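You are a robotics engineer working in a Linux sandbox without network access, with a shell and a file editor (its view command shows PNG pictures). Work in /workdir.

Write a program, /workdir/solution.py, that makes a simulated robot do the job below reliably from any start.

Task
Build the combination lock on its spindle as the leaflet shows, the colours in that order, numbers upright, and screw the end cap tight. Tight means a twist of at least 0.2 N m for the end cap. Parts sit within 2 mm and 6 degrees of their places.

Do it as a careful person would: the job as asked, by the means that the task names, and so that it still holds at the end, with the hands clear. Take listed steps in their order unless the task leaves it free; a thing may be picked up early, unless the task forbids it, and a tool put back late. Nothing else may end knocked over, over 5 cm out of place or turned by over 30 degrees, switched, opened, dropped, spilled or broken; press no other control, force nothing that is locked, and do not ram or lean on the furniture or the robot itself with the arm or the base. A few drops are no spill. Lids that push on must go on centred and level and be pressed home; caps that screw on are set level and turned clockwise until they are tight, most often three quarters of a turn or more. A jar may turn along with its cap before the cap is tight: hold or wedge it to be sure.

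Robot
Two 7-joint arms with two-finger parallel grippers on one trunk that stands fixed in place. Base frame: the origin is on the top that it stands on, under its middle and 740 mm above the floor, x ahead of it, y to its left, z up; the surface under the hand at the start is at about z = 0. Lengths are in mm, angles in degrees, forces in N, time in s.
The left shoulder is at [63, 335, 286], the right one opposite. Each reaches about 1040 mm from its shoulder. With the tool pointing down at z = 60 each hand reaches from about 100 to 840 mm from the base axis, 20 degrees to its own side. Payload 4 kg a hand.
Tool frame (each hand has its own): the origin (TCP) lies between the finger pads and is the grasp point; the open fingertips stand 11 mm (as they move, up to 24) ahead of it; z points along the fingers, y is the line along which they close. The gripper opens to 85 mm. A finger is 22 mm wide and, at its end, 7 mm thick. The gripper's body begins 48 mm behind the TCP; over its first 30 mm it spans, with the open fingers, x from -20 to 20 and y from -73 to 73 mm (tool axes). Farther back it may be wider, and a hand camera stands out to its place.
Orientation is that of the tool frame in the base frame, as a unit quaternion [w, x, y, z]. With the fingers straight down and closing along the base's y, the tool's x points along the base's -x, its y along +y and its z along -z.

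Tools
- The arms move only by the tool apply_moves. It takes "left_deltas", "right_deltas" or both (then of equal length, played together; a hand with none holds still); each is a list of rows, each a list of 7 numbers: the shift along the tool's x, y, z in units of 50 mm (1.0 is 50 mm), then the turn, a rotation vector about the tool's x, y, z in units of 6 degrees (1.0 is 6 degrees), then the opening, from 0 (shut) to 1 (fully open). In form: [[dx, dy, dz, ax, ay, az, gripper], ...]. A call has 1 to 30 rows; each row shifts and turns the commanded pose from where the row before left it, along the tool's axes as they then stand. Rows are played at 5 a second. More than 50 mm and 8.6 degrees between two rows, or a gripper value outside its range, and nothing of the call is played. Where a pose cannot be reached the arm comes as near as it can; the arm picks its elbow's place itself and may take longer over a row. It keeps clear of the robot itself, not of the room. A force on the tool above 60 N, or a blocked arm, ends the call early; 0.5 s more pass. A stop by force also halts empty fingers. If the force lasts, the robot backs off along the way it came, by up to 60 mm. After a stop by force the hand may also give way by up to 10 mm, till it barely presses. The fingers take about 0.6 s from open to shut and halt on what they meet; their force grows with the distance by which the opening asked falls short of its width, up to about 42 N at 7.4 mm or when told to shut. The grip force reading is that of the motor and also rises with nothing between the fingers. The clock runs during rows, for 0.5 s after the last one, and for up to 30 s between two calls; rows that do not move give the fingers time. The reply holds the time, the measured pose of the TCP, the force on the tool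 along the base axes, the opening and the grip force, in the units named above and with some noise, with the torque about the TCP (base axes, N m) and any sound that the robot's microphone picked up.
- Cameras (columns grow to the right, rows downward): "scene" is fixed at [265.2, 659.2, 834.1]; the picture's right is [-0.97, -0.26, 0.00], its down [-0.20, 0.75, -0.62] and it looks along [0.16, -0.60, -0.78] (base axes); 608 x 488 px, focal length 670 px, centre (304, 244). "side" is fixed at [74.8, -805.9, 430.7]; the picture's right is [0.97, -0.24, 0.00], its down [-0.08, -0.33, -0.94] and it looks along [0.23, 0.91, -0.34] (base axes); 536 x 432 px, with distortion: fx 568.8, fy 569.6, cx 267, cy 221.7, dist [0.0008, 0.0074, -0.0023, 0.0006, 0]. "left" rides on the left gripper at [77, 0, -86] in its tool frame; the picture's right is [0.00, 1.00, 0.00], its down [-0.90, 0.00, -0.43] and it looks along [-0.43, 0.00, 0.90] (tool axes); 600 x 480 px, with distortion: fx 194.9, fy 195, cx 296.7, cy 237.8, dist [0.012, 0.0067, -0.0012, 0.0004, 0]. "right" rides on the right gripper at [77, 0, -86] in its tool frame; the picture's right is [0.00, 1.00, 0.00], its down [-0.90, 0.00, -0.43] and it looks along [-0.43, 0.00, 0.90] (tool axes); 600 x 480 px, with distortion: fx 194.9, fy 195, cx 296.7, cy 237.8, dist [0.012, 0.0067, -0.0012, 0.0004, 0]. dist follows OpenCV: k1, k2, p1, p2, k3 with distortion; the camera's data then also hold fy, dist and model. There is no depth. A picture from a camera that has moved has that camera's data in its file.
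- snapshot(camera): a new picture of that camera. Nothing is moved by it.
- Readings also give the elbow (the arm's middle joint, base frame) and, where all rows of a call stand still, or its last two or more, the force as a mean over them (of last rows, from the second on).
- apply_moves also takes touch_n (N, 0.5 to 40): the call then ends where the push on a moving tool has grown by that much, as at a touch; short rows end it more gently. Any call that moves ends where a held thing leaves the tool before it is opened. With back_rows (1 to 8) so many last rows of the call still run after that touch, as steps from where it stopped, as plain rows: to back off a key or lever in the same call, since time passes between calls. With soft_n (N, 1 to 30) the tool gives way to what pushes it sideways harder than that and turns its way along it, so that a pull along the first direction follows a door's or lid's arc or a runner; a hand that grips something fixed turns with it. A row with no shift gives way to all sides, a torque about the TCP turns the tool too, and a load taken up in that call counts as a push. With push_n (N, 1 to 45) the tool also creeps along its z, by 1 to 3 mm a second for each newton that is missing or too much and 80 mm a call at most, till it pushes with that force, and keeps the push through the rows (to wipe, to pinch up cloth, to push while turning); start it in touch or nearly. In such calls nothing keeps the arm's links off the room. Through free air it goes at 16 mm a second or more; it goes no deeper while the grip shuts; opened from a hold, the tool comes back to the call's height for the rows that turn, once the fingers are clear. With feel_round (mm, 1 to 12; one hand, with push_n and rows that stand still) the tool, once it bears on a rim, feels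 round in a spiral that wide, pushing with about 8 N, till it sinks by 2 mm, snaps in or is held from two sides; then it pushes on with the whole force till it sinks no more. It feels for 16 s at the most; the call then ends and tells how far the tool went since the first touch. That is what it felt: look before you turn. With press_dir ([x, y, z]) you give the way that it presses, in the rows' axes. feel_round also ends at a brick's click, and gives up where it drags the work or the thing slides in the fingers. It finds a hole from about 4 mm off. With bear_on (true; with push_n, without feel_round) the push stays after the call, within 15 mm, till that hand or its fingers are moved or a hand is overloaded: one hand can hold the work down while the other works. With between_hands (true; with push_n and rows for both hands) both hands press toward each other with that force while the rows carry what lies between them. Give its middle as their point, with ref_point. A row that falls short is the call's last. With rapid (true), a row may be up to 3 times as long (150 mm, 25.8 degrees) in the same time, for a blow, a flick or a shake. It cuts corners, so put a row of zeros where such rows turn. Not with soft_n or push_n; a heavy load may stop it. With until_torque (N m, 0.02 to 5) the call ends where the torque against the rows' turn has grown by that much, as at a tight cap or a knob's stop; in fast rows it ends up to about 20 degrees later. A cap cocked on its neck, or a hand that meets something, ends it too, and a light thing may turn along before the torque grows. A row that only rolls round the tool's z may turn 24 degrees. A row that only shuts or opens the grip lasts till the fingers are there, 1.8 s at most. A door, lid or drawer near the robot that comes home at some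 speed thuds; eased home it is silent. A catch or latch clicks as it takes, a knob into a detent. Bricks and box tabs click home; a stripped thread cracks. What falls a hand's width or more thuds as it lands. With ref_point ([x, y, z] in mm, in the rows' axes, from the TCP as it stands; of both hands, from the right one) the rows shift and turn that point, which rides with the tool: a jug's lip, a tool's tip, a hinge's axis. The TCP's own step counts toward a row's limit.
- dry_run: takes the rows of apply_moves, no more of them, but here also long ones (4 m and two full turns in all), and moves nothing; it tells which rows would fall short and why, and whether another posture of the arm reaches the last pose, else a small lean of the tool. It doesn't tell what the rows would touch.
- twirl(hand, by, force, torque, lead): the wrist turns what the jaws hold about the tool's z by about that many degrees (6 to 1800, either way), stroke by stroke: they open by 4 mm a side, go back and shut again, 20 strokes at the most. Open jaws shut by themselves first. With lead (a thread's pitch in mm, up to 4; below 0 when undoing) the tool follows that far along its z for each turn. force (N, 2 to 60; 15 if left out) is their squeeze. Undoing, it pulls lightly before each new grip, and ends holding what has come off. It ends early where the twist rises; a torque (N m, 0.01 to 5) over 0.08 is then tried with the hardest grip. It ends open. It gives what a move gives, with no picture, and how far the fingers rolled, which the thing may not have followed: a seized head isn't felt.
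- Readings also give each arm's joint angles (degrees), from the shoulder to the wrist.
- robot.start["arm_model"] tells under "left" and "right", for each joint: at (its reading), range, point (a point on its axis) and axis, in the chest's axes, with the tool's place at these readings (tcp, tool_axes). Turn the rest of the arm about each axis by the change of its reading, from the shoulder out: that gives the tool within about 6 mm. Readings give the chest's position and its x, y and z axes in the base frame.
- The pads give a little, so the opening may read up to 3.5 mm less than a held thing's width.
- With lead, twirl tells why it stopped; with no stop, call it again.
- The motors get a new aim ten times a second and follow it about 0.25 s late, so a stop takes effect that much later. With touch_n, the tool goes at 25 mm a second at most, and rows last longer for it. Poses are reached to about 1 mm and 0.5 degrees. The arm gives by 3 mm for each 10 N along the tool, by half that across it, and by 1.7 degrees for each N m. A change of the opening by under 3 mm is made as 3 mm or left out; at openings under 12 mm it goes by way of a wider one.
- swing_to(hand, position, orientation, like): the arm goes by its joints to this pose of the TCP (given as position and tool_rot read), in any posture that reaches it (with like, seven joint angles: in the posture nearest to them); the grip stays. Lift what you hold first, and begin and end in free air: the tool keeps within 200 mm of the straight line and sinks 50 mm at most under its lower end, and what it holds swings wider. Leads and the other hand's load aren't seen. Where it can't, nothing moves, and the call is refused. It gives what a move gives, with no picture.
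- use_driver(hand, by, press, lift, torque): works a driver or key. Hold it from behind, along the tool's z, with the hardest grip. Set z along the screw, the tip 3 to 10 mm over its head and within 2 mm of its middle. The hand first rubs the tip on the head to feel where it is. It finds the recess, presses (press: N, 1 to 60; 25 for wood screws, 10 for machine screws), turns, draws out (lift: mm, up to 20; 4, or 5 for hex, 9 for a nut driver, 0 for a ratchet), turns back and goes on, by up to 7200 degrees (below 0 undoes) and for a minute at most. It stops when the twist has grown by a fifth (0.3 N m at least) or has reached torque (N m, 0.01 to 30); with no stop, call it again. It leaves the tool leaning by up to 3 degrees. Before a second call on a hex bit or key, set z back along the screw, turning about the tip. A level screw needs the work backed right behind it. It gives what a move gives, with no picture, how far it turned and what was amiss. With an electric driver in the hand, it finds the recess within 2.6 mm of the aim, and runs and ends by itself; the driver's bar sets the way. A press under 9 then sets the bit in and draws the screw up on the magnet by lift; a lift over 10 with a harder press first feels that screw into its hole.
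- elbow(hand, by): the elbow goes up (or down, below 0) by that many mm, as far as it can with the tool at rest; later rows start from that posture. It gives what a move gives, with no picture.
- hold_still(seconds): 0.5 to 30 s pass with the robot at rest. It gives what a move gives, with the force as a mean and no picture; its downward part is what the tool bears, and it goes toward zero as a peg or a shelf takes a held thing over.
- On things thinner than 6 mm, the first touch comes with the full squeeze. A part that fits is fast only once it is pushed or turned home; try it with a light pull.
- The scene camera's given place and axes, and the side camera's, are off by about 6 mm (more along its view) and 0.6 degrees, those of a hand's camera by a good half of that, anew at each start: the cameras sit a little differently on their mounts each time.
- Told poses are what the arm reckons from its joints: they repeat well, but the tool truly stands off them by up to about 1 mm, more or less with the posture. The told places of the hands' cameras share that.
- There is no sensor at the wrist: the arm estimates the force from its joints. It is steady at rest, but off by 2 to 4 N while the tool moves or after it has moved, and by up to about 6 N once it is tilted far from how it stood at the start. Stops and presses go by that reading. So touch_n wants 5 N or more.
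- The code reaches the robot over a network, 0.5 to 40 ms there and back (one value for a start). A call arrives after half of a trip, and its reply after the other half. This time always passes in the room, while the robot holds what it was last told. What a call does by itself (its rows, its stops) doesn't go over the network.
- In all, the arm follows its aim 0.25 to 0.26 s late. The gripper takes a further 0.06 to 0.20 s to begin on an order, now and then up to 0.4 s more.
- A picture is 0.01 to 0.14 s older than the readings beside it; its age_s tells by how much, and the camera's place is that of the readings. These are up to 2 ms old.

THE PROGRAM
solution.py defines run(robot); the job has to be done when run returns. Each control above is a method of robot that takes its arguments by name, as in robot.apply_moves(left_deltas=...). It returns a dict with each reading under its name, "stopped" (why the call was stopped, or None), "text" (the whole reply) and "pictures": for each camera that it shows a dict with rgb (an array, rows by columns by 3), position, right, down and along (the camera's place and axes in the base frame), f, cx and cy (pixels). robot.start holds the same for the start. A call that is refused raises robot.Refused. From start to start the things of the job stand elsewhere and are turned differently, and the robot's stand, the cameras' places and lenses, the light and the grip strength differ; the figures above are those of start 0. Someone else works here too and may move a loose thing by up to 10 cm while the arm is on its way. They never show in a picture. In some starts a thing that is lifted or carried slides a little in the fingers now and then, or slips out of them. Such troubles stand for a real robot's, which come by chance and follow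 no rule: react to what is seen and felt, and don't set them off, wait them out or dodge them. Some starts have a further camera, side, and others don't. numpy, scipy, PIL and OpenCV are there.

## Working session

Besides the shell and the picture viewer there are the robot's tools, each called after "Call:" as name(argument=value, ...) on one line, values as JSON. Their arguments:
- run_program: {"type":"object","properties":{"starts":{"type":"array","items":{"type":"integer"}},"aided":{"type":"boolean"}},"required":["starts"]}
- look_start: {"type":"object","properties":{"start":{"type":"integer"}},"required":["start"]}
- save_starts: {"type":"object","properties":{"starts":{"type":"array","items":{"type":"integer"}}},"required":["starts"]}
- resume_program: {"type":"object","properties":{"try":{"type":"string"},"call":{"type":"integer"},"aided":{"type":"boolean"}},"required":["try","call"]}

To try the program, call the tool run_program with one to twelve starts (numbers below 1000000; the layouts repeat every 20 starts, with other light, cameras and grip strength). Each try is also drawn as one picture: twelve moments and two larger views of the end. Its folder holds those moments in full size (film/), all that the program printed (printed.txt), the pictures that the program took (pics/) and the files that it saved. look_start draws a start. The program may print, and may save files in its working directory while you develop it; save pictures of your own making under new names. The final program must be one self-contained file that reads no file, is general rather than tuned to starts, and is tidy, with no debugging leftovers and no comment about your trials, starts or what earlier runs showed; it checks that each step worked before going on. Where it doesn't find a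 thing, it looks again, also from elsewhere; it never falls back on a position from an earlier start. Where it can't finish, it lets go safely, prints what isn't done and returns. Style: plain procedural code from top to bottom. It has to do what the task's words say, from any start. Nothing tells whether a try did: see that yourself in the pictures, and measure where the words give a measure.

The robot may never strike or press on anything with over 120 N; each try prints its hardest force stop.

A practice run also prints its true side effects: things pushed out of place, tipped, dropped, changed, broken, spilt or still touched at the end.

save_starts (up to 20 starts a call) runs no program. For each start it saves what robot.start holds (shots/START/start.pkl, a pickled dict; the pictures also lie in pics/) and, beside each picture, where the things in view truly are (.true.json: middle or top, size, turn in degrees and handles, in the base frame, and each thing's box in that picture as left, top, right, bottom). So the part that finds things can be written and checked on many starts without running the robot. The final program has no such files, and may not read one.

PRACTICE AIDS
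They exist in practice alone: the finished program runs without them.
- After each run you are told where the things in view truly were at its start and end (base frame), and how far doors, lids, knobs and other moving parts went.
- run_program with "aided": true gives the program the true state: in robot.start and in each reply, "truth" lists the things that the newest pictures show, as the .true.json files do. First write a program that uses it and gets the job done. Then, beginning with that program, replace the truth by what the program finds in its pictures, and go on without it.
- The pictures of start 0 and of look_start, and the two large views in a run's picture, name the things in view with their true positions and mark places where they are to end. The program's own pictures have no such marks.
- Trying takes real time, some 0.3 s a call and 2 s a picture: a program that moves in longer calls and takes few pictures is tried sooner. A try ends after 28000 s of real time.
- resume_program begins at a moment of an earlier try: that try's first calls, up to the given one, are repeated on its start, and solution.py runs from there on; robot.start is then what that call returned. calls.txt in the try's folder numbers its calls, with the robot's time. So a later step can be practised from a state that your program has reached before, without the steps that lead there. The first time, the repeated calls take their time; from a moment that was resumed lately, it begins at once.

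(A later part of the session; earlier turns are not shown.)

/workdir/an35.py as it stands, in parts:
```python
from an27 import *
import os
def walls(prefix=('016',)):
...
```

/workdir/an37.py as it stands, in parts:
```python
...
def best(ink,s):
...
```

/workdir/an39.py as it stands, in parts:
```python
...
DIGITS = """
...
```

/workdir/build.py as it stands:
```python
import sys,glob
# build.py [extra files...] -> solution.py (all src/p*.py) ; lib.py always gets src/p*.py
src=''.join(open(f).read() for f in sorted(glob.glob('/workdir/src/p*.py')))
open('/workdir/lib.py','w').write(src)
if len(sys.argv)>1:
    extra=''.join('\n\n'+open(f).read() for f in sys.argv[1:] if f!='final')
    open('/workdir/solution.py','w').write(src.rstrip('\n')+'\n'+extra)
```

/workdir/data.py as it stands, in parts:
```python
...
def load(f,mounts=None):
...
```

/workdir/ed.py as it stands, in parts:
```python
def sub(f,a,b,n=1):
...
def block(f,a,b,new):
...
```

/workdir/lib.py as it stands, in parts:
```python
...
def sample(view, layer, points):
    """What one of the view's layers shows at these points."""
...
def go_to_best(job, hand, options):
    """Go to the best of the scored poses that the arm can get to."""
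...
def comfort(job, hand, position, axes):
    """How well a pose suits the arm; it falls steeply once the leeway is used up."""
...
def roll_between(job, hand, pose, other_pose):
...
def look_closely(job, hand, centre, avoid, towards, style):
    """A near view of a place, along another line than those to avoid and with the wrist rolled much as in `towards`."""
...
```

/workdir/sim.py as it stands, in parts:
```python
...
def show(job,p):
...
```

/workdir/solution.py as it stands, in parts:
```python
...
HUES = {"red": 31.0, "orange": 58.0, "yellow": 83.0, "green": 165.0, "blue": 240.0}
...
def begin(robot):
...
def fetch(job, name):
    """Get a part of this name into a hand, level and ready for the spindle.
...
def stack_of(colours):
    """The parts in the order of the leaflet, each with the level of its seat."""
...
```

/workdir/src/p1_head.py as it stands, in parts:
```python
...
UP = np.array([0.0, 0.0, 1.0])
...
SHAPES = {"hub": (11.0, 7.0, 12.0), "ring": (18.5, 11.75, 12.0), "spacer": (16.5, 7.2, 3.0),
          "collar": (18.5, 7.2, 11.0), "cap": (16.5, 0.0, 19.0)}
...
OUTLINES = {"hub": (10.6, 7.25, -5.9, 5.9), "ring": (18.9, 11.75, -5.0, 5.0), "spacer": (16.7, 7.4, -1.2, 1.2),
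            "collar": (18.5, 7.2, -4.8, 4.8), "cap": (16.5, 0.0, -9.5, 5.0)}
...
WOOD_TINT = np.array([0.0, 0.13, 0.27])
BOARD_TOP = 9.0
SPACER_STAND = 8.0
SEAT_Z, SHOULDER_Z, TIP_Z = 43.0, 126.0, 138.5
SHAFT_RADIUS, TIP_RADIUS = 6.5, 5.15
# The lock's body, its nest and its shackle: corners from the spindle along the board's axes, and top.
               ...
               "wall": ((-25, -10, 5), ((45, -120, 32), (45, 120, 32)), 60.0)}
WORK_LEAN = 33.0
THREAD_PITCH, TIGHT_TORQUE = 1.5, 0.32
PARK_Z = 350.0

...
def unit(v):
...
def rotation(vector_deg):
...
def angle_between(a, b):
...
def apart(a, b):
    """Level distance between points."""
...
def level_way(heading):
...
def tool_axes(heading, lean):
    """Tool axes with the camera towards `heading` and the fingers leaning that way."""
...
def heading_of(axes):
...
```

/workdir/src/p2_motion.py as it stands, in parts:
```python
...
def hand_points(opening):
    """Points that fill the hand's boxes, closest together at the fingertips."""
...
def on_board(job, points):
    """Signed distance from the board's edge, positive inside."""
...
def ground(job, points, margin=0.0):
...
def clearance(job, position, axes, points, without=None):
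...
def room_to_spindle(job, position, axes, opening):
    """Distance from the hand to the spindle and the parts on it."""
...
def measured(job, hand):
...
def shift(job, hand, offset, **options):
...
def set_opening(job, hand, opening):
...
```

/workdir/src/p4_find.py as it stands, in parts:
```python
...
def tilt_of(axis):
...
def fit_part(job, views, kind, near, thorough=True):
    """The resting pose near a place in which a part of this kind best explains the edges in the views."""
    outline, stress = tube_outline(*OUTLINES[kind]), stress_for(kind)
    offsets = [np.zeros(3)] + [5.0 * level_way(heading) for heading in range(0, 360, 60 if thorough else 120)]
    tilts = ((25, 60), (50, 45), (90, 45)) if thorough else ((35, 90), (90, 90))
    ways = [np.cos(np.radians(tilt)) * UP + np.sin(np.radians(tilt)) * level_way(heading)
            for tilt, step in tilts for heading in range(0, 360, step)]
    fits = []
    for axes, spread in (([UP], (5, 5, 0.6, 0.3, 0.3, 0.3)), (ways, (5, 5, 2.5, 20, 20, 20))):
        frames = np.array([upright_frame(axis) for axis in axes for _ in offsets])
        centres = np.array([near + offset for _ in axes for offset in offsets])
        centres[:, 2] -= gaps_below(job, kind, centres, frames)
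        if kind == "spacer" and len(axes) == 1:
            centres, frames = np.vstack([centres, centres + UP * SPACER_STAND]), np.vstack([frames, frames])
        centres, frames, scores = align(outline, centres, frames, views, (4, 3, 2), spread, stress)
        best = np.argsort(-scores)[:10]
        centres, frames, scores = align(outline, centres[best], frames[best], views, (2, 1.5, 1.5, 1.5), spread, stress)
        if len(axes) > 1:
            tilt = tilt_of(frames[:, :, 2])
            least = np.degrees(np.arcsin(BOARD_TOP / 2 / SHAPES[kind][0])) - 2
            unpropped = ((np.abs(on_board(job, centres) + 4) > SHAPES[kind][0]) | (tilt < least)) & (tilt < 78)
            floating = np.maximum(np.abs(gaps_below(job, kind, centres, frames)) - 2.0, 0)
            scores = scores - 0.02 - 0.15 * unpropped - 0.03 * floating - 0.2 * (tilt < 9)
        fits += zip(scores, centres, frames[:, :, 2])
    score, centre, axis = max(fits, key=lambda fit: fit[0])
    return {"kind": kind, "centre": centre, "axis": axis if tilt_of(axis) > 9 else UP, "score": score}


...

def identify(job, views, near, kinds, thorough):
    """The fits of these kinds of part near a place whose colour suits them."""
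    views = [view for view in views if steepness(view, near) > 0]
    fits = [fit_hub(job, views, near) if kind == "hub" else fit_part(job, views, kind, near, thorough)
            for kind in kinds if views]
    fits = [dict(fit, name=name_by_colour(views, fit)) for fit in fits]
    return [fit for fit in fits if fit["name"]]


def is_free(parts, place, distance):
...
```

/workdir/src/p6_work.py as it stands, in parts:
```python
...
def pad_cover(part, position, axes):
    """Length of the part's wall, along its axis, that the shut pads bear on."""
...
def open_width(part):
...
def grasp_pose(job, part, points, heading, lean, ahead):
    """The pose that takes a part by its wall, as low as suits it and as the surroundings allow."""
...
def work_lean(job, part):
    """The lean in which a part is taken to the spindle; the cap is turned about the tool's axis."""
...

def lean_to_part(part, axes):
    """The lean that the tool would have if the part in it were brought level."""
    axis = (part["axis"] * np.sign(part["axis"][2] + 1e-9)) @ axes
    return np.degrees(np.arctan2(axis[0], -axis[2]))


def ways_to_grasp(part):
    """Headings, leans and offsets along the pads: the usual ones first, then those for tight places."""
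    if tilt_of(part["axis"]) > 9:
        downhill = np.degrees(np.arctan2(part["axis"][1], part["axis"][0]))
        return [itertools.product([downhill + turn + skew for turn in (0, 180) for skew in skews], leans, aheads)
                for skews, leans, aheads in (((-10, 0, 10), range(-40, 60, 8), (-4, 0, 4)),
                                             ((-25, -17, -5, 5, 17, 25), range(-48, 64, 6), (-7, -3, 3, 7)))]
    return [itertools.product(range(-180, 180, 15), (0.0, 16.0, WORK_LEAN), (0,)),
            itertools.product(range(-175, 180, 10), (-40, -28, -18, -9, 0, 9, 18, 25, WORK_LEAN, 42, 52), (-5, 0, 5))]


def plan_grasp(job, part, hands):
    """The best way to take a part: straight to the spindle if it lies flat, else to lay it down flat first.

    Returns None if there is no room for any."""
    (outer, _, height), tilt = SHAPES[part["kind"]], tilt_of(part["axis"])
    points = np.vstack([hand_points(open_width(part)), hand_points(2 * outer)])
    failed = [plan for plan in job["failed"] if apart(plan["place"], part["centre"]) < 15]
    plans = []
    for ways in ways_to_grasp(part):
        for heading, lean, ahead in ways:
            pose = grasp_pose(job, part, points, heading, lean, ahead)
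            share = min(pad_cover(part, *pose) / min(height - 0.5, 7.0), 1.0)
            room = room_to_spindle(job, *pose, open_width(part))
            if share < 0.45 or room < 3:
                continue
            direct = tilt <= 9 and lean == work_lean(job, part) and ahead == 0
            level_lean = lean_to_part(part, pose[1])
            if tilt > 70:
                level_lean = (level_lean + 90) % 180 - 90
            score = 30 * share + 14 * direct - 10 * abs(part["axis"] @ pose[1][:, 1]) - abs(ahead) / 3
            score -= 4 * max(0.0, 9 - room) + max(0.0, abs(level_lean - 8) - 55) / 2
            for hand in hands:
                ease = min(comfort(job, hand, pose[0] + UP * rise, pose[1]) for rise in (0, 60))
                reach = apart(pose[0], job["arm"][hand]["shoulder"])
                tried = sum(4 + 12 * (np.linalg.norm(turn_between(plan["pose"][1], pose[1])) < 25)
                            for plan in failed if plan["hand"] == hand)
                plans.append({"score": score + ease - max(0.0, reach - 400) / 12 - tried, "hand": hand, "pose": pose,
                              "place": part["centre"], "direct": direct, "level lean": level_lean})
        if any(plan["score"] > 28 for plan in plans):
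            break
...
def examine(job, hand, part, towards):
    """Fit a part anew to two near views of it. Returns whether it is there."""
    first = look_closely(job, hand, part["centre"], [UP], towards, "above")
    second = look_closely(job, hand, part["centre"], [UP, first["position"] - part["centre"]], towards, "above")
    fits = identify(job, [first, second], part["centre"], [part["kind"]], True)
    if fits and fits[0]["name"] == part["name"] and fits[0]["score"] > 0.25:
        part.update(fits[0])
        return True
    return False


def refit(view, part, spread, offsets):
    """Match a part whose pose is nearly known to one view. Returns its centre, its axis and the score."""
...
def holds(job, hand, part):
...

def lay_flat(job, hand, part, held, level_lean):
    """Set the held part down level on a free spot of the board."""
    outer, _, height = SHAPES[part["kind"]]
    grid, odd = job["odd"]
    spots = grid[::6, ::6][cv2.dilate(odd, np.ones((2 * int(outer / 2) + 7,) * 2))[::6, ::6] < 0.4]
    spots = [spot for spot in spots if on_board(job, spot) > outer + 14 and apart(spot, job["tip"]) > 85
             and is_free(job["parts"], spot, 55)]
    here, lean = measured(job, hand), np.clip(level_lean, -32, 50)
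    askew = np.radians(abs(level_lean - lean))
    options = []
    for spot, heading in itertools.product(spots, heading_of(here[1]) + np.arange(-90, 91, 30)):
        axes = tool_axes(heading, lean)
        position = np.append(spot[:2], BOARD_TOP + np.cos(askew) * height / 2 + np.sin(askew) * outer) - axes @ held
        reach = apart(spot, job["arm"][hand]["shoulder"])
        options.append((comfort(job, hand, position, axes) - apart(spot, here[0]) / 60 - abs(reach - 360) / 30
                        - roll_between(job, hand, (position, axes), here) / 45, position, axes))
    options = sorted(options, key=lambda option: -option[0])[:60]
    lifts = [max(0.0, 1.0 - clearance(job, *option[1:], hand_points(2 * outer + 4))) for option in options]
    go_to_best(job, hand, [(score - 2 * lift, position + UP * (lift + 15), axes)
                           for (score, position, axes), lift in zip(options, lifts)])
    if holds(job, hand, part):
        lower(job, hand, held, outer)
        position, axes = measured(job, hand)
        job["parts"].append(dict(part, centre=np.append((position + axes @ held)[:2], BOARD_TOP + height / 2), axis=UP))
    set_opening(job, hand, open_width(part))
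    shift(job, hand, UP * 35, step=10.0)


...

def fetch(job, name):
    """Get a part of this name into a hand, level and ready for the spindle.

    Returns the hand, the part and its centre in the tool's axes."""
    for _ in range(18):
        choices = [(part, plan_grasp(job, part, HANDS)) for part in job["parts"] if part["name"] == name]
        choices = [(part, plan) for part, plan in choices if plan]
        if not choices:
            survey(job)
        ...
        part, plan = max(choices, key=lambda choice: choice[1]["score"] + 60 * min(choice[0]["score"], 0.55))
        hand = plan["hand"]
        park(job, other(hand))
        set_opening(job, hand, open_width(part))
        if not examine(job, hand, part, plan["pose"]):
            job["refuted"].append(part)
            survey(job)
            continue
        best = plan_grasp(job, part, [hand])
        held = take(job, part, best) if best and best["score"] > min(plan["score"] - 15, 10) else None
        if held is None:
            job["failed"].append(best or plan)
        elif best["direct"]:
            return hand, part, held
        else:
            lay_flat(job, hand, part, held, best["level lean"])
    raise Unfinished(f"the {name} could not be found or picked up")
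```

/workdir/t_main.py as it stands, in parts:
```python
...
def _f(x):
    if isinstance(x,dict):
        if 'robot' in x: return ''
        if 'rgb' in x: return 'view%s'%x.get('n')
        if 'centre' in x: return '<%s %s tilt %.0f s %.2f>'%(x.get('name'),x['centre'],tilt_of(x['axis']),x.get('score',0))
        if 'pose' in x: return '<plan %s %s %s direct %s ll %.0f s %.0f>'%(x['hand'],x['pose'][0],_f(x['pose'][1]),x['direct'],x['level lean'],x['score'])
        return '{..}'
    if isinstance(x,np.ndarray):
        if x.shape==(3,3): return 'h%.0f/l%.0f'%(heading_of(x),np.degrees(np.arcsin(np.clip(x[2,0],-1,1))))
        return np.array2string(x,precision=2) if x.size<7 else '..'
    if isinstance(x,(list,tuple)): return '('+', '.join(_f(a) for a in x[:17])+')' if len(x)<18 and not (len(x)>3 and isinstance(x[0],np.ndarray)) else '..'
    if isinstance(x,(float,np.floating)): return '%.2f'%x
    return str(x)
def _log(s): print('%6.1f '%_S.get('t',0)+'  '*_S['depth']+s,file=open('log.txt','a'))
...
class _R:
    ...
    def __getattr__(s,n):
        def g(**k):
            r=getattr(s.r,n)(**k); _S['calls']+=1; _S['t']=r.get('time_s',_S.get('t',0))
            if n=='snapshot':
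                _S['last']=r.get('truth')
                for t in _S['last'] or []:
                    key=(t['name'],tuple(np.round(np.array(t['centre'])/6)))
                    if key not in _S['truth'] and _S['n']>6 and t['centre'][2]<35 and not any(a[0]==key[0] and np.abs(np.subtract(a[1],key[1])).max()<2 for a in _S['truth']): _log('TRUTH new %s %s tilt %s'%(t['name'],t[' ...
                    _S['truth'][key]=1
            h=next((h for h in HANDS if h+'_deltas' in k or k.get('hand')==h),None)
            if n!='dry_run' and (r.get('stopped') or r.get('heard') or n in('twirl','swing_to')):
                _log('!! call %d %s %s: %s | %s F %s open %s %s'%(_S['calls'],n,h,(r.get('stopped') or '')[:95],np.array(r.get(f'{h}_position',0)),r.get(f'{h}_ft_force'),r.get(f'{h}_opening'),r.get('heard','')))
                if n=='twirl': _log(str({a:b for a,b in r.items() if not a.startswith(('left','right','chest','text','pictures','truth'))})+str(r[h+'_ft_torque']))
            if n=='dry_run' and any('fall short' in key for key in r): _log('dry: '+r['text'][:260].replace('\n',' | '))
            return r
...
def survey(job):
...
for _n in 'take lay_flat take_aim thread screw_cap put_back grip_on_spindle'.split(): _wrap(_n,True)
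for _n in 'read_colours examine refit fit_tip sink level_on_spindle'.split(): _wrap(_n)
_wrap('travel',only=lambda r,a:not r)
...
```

```bash
cd /workdir && cat >> an40.py <<'E'
Q=[np.clip(np.round(cv2.resize(g,(8,11),interpolation=cv2.INTER_AREA)*2.1),0,2) for g in G]
open('digits.txt','w').write('\n'.join('  '.join(''.join('.+#'[int(x)] for x in q[r]) for q in Q) for r in range(11)))
E
python3 an40.py >/dev/null; python3 - <<'E'
from ed import *
sub('src/p1_head.py','BOARD_TOP = 9.0\n','# The numbers that run round a ring.\nDIGITS = """\n'+open('digits.txt').read()+'\n"""\nBOARD_TOP = 9.0\n')
sub('src/p1_head.py','WORK_LEAN = 33.0\n','WORK_LEAN = 33.0\nSET_DOWN_LEANS = (-32.0, 50.0)\n')
sub('src/p4_find.py','def identify(','''def fine_detail(image):
    detail = cv2.GaussianBlur(image, (0, 0), 0.8) - cv2.GaussianBlur(image, (0, 0), 2.0)
    return detail - cv2.blur(detail, (24, 1), borderType=cv2.BORDER_REFLECT)


def uprightness(view, ring):
    """How much better the numbers on a flat ring's wall match upright than upside down; 0 if they do not show."""
    glyphs = np.float32([[".+#".index(mark) for mark in word] for word in DIGITS.split()]).reshape(11, 10, 8)
    strip = fine_detail(np.hstack([np.pad(cv2.resize(glyphs[:, digit % 10], (12, 16)), ((1, 1), (6, 6)))
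                                   for digit in range(14)]))
    toward = unit((view["position"] - ring["centre"]) * [1, 1, 0])
    radial = np.array([rotation(UP * angle) @ toward for angle in np.arange(-54, 55, 1.5)])
    wall = ring["centre"] + OUTLINES["ring"][0] * radial + np.arange(5.75, -6, -0.5)[:, None, None] * UP
    ink = fine_detail(np.log(sample(view, "tones", wall)[..., 0] + 12)) * (-1 if ring["name"] == "yellow" else 1)
    upright, inverted = (max(cv2.matchTemplate(strip, image[row:row + 18].copy(), cv2.TM_CCOEFF_NORMED).max()
                             for row in range(7)) for image in (ink, ink[::-1, ::-1]))
    return (upright - inverted) * (max(upright, inverted) > 0.42)


def identify(''')
sub('src/p4_find.py','''"axis": axis if tilt_of(axis) > 9 else UP, "score"''','''"axis": axis * np.sign(axis[2]) if tilt_of(axis) > 9 else UP, "score"''')
block('src/p6_work.py','def lean_to_part','def ways_to_grasp','''def lean_to_part(part, axes):
    """The lean that the tool would have if the part in it were brought level, and right side up if that matters."""
    axis = part["axis"] @ axes
    lean = np.degrees(np.arctan2(axis[0], -axis[2]))
    return lean if part["kind"] in ("ring", "cap") else (lean + 90) % 180 - 90


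''')
sub('src/p6_work.py','''    """The best way to take a part: straight to the spindle if it lies flat, else to lay it down flat first.

    Returns None if there is no room for any."""
    (outer, _, height), tilt = SHAPES[part["kind"]], tilt_of(part["axis"])
''','''    """The best way to take a part: straight to the spindle if it lies flat, else to lay it down flat first.

    A part that is upside down is first stood on its side. Returns None if there is no room for any way."""
    (outer, _, height), tilt = SHAPES[part["kind"]], angle_between(UP, part["axis"])
''')
block('src/p6_work.py','''            pose = grasp_pose(job, part, points, heading, lean, ahead)''','''            for hand in hands:''','''            level_lean = lean_to_part(part, tool_axes(heading, lean))
            askew = abs(level_lean - np.clip(level_lean, *SET_DOWN_LEANS))
            if askew > 55 if tilt < 110 else abs(askew - 90) > 9:
                continue
            pose = grasp_pose(job, part, points, heading, lean, ahead)
            share = min(pad_cover(part, *pose) / min(height - 0.5, 7.0), 1.0)
            room = room_to_spindle(job, *pose, open_width(part))
            if share < 0.45 or room < 3:
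                continue
            direct = tilt <= 9 and lean == work_lean(job, part) and ahead == 0
            score = 30 * share + 14 * direct - 10 * abs(part["axis"] @ pose[1][:, 1]) - abs(ahead) / 3
            score -= 4 * max(0.0, 9 - room) + max(0.0, askew - 14) / 2 * (tilt < 110)
''')
sub('src/p6_work.py','''        part.update(fits[0])
        return True
    return False
''','''        axis = fits[0]["axis"]
        part.update(fits[0], axis=-axis if part["kind"] == "ring" and axis @ part["axis"] < -0.5 else axis)
        return True
    return False


def is_upside_down(job, hand, ring, towards):
    """Read the numbers on a flat ring's wall, from as many sides as it takes."""
    sights, verdict = [UP], 0.0
    while len(sights) < 6 and -0.25 < verdict < 0.12:
        view = look_closely(job, hand, ring["centre"], sights, towards, "wall")
        sights.append(view["position"] - ring["centre"])
        centre, _, _ = refit(view, ring, (1.5, 1.5, 0.3, 0.5, 0.5, 0.5), [np.zeros(3)])
        verdict += uprightness(view, dict(ring, centre=centre))
    return verdict < -0.08
''')
block('src/p6_work.py','def lay_flat','def fetch','''def set_down(job, hand, part, held, level_lean):
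    """Put the held part on a free spot of the board: level, or on its side if the hand cannot lean that far."""
    outer, _, height = SHAPES[part["kind"]]
    grid, odd = job["odd"]
    spots = grid[::6, ::6][cv2.dilate(odd, np.ones((2 * int(outer / 2) + 7,) * 2))[::6, ::6] < 0.4]
    spots = [spot for spot in spots if on_board(job, spot) > outer + 14 and apart(spot, job["tip"]) > 85
             and is_free(job["parts"], spot, 55)]
    here, lean = measured(job, hand), np.clip(level_lean, *SET_DOWN_LEANS)
    askew = level_lean - lean
    rest = np.abs(level_way(askew)) @ [height / 2, outer, 0]
    options = []
    for spot, heading in itertools.product(spots, heading_of(here[1]) + np.arange(-90, 91, 30)):
        axes = tool_axes(heading, lean)
        position = np.append(spot[:2], BOARD_TOP + rest) - axes @ held
        reach = apart(spot, job["arm"][hand]["shoulder"])
        options.append((comfort(job, hand, position, axes) - apart(spot, here[0]) / 60 - abs(reach - 360) / 30
                        - roll_between(job, hand, (position, axes), here) / 45, position, axes))
    options = sorted(options, key=lambda option: -option[0])[:60]
    lifts = [max(0.0, 1.0 - clearance(job, *option[1:], hand_points(2 * outer + 4))) for option in options]
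    go_to_best(job, hand, [(score - 2 * lift, position + UP * (lift + 15), axes)
                           for (score, position, axes), lift in zip(options, lifts)])
    if holds(job, hand, part):
        lower(job, hand, held, outer, rest)
        position, axes = measured(job, hand)
        axis, rest = (np.sign(askew) * level_way(heading_of(axes)), outer) if abs(askew) > 70 else (UP, height / 2)
        job["parts"].append(dict(part, centre=np.append((position + axes @ held)[:2], BOARD_TOP + rest), axis=axis))
    set_opening(job, hand, open_width(part))
    shift(job, hand, UP * 35, step=10.0)


def lower(job, hand, held, outer, rest):
    """Let the hand down until a finger meets what lies below, or the held part does, its centre at `rest` above it."""
    position, axes = measured(job, hand)
    centre = position + axes @ held
    room = min(clearance(job, position, axes, hand_points(2 * outer)) - 0.5, centre[2] - ground(job, centre) - rest + 2)
    shift(job, hand, -UP * max(0.0, room - 13.5))
    shift(job, hand, -UP * min(room, 13.5), step=1.5, touch_n=5)


''')
sub('src/p6_work.py','''        best = plan_grasp(job, part, [hand])
''','''        best = plan_grasp(job, part, [hand])
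        if best and best["direct"] and part["kind"] == "ring" and is_upside_down(job, hand, part, best["pose"]):
            part["axis"] = -UP
            continue
''')
sub('src/p6_work.py','lay_flat(job','set_down(job',0)
sub('src/p7_build.py','lay_flat(job','set_down(job',0)
sub('t_main.py','lay_flat','set_down',0); sub('lg.sh','lay_flat','set_down',0)
sub('t_main.py',"read_colours examine","read_colours uprightness is_upside_down examine")
sub('t_main.py',"key=(t['name'],tuple(np.round(np.array(t['centre'])/6)))","key=(t['name']+str(round(t['tilt']/90)),tuple(np.round(np.array(t['centre'])/6)))")
sub('t_main.py',"tilt_of(x['axis'])","angle_between(UP,x['axis'])")
E
python3 build.py; python3 - <<'E'
from an35 import *
M=[]
for run,v,p,sl in walls(('016',)):
    c,_,s=refit(v,p,(1.5,1.5,.3,.5,.5,.5),[np.zeros(3)]); M.append(uprightness(v,dict(p,centre=c)))
M=np.array(M); print(M.mean(),M.std(),np.sort(M)[:12],np.sort(M.reshape(-1,3).sum(1))[:5])
import json,glob
from collections import Counter
C=Counter()
for i in range(20):
    seen={}
    for f in glob.glob(f'/workdir/shots/{i}/pics/*.true.json'):
        for t in json.load(open(f))['things']:
            if 'centre' in t: seen[(t['name'],tuple(t['centre']))]=t
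    for t in seen.values(): C[(t['name'].split()[-1],round(t['tilt']/30)*30)]+=1
print(sorted(C.items()))
E
```

```text
0.18566272 0.062990844 [0.02 0.06 0.06 0.06 0.09 0.1  0.1  0.1  0.12 0.13 0.14 0.15] [0.19 0.39 0.43 0.43 0.52]
[(('cap', 0), 18), (('cap', 30), 2), (('collar', 0), 18), (('collar', 30), 2), (('hub', 0), 89), (('hub', 30), 3), (('hub', 60), 2), (('hub', 90), 3), (('hub', 180), 3), (('ring', 0), 157), (('ring', 30), 23)]
```

```bash
cd /workdir && cat > t_flip.py <<'E'
def run(robot):
    job = begin(_R(robot))
    job["to fit"] = [name for name, _ in stack_of(HUES)] + ["cap"]
    survey(job)
    for name in ('red','cap','collar'):
        _log('==== '+name)
        for p in job['parts']:
            if p['name']==name: p['axis']=-UP
        try:
            hand,part,held=fetch(job,name)
        except Unfinished as e:
            _log(str(e)); continue
        set_down(job,hand,part,held,work_lean(job,part))
        if name!='red':
            part=job['parts'][-1]; sights=[UP]
            for style in ('above','above','wall','wall'):
                v=look_closely(job,hand,part['centre'],sights,measured(job,hand),style); sights.append(v['position']-part['centre'])
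                _log('FLIPVIEW %d %s %s'%(v['n'],name,part['centre']))
E
python3 build.py t_main.py t_flip.py; sed -i 's/part\["kind"\] in ("ring", "cap")/part["kind"] in ("ring", "cap", "collar")/; s/part\["kind"\] == "ring" and axis @/part["kind"] in ("ring", "cap", "collar") and axis @/' solution.py
```

```text
(no output)
```

Call:
run_program(starts=[12,13,16], aided=true)

```text
start 12: the program ran to its end; ended at 1604 s after 1102 calls; force stops 0; side effects: none; picture: runs/017_start12/film.png
truly, at the start (base frame, mm): code hub middle [121.0, 120.0, 6.0], turned -95.0 degrees; blue number ring middle [410.0, -207.0, 15.0], turned 27.0 degrees; spacer ring middle [395.0, 259.0, 19.0], turned -90.0 degrees; code hub middle [231.0, -10.0, 15.0], turned 34.0 degrees; yellow number ring middle [299.0, -236.0, 15.0], turned -113.0 degrees; spacer ring middle [395.0, 191.0, 19.0], turned -90.0 degrees; code hub middle [217.0, 180.0, 15.0], turned 176.0 degrees; red number ring middle [230.0, 55.0, 15.0], turned -178.0 degrees; spacer ring middle [395.0, 123.0, 19.0], turned -90.0 degrees; code hub middle [243.0, 271.0, 15.0], turned -109.0 degrees; green number ring middle [312.0, 185.0, 15.0], turned -16.0 degrees; spacer ring middle [395.0, 55.0, 19.0], turned -90.0 degrees; code hub middle [274.0, 322.0, 15.0], turned 167.0 degrees; orange number ring middle [201.0, -141.0, 12.0], turned 83.0 degrees; reset collar middle [455.0, 110.0, 15.0], turned -83.0 degrees; end cap middle [342.0, -127.0, 19.0], turned -79.0 degrees
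truly, at the end (base frame, mm): code hub middle [121.0, 120.0, 6.0], turned -95.0 degrees; blue number ring middle [410.0, -207.0, 15.0], turned 27.0 degrees; spacer ring middle [395.0, 259.0, 19.0], turned -90.0 degrees; code hub middle [231.0, -10.0, 15.0], turned 34.0 degrees; yellow number ring middle [299.0, -236.0, 15.0], turned -113.0 degrees; spacer ring middle [395.0, 191.0, 19.0], turned -90.0 degrees; code hub middle [217.0, 180.0, 15.0], turned 176.0 degrees; red number ring middle [347.0, -48.0, 15.0], turned 44.0 degrees; spacer ring middle [395.0, 123.0, 19.0], turned -90.0 degrees; code hub middle [243.0, 271.0, 15.0], turned -109.0 degrees; green number ring middle [312.0, 185.0, 15.0], turned -16.0 degrees; spacer ring middle [395.0, 55.0, 19.0], turned -90.0 degrees; code hub middle [274.0, 322.0, 15.0], turned 167.0 degrees; orange number ring middle [201.0, -141.0, 12.0], turned 83.0 degrees; reset collar middle [371.0, -108.0, 15.0], turned -29.0 degrees; end cap middle [433.0, 0.0, 25.0], turned 33.0 degrees

start 13: the program ran to its end; ended at 578 s after 484 calls; force stops 0; side effects: none; picture: runs/017_start13/film.png
truly, at the start (base frame, mm): code hub middle [331.0, -174.0, 15.0], turned 72.0 degrees; blue number ring middle [363.0, -316.0, 15.0], turned -65.0 degrees; spacer ring middle [395.0, 160.0, 19.0], turned -90.0 degrees; code hub middle [221.0, 246.0, 6.0], turned -149.0 degrees; yellow number ring middle [234.0, -375.0, 15.0], turned -176.0 degrees; spacer ring middle [395.0, 92.0, 19.0], turned -90.0 degrees; code hub middle [428.0, 222.0, 15.0], turned 60.0 degrees; red number ring middle [200.0, -117.0, 12.0], turned 89.0 degrees; spacer ring middle [395.0, 24.0, 19.0], turned -90.0 degrees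; code hub middle [304.0, -23.0, 15.0], turned 92.0 degrees; green number ring middle [311.0, -237.0, 15.0], turned 88.0 degrees; spacer ring middle [395.0, -44.0, 19.0], turned -90.0 degrees; code hub middle [319.0, 241.0, 6.0], turned -120.0 degrees; orange number ring middle [216.0, -232.0, 15.0], turned -178.0 degrees; reset collar middle [447.0, -294.0, 15.0], turned 57.0 degrees; end cap middle [372.0, -255.0, 19.0], turned 38.0 degrees
truly, at the end (base frame, mm): code hub middle [331.0, -174.0, 15.0], turned 72.0 degrees; blue number ring middle [363.0, -316.0, 15.0], turned -65.0 degrees; spacer ring middle [395.0, 160.0, 19.0], turned -90.0 degrees; code hub middle [221.0, 246.0, 6.0], turned -149.0 degrees; yellow number ring middle [234.0, -375.0, 15.0], turned -176.0 degrees; spacer ring middle [395.0, 92.0, 19.0], turned -90.0 degrees; code hub middle [428.0, 222.0, 15.0], turned 60.0 degrees; red number ring middle [419.0, -174.0, 15.0], turned 9.0 degrees; spacer ring middle [395.0, 24.0, 19.0], turned -90.0 degrees; code hub middle [304.0, -23.0, 15.0], turned 92.0 degrees; green number ring middle [373.0, -216.0, 15.0], turned 85.0 degrees; spacer ring middle [395.0, -44.0, 19.0], turned -90.0 degrees; code hub middle [319.0, 241.0, 6.0], turned -120.0 degrees; orange number ring middle [216.0, -232.0, 15.0], turned -178.0 degrees; reset collar middle [382.0, -99.0, 15.0], turned -55.0 degrees; end cap middle [419.0, -234.0, 19.0], turned 13.0 degrees

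start 16: the program ran to its end; ended at 815 s after 699 calls; force stops 0; side effects: none; picture: runs/017_start16/film.png
truly, at the start (base frame, mm): code hub middle [239.0, -199.0, 15.0], turned -164.0 degrees; blue number ring middle [327.0, -317.0, 15.0], turned -90.0 degrees; spacer ring middle [395.0, 110.0, 19.0], turned -90.0 degrees; code hub middle [302.0, -37.0, 15.0], turned -16.0 degrees; yellow number ring middle [372.0, -401.0, 15.0], turned -121.0 degrees; spacer ring middle [395.0, 42.0, 19.0], turned -90.0 degrees; code hub middle [450.0, 98.0, 15.0], turned 152.0 degrees; red number ring middle [255.0, -245.0, 15.0], turned -90.0 degrees; spacer ring middle [395.0, -26.0, 19.0], turned -90.0 degrees; code hub middle [211.0, 66.0, 15.0], turned 161.0 degrees; green number ring middle [202.0, -121.0, 12.0], turned -177.0 degrees; spacer ring middle [395.0, -94.0, 19.0], turned -90.0 degrees; code hub middle [217.0, 142.0, 15.0], turned 137.0 degrees; orange number ring middle [205.0, -380.0, 13.0], turned -6.0 degrees; reset collar middle [445.0, -165.0, 15.0], turned 142.0 degrees; end cap middle [342.0, -119.0, 19.0], turned 49.0 degrees
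truly, at the end (base frame, mm): code hub middle [239.0, -199.0, 15.0], turned -164.0 degrees; blue number ring middle [327.0, -317.0, 15.0], turned -90.0 degrees; spacer ring middle [395.0, 110.0, 19.0], turned -90.0 degrees; code hub middle [302.0, -37.0, 15.0], turned -16.0 degrees; yellow number ring middle [372.0, -401.0, 15.0], turned -121.0 degrees; spacer ring middle [395.0, 42.0, 19.0], turned -90.0 degrees; code hub middle [450.0, 98.0, 15.0], turned 152.0 degrees; red number ring middle [418.0, -219.0, 15.0], turned -115.0 degrees; spacer ring middle [395.0, -26.0, 19.0], turned -90.0 degrees; code hub middle [211.0, 66.0, 15.0], turned 161.0 degrees; green number ring middle [202.0, -121.0, 12.0], turned -177.0 degrees; spacer ring middle [395.0, -94.0, 19.0], turned -90.0 degrees; code hub middle [217.0, 142.0, 15.0], turned 137.0 degrees; orange number ring middle [205.0, -380.0, 13.0], turned -6.0 degrees; reset collar middle [300.0, 105.0, 15.0], turned 12.0 degrees; end cap middle [286.0, 44.0, 19.0], turned 0.0 degrees
```

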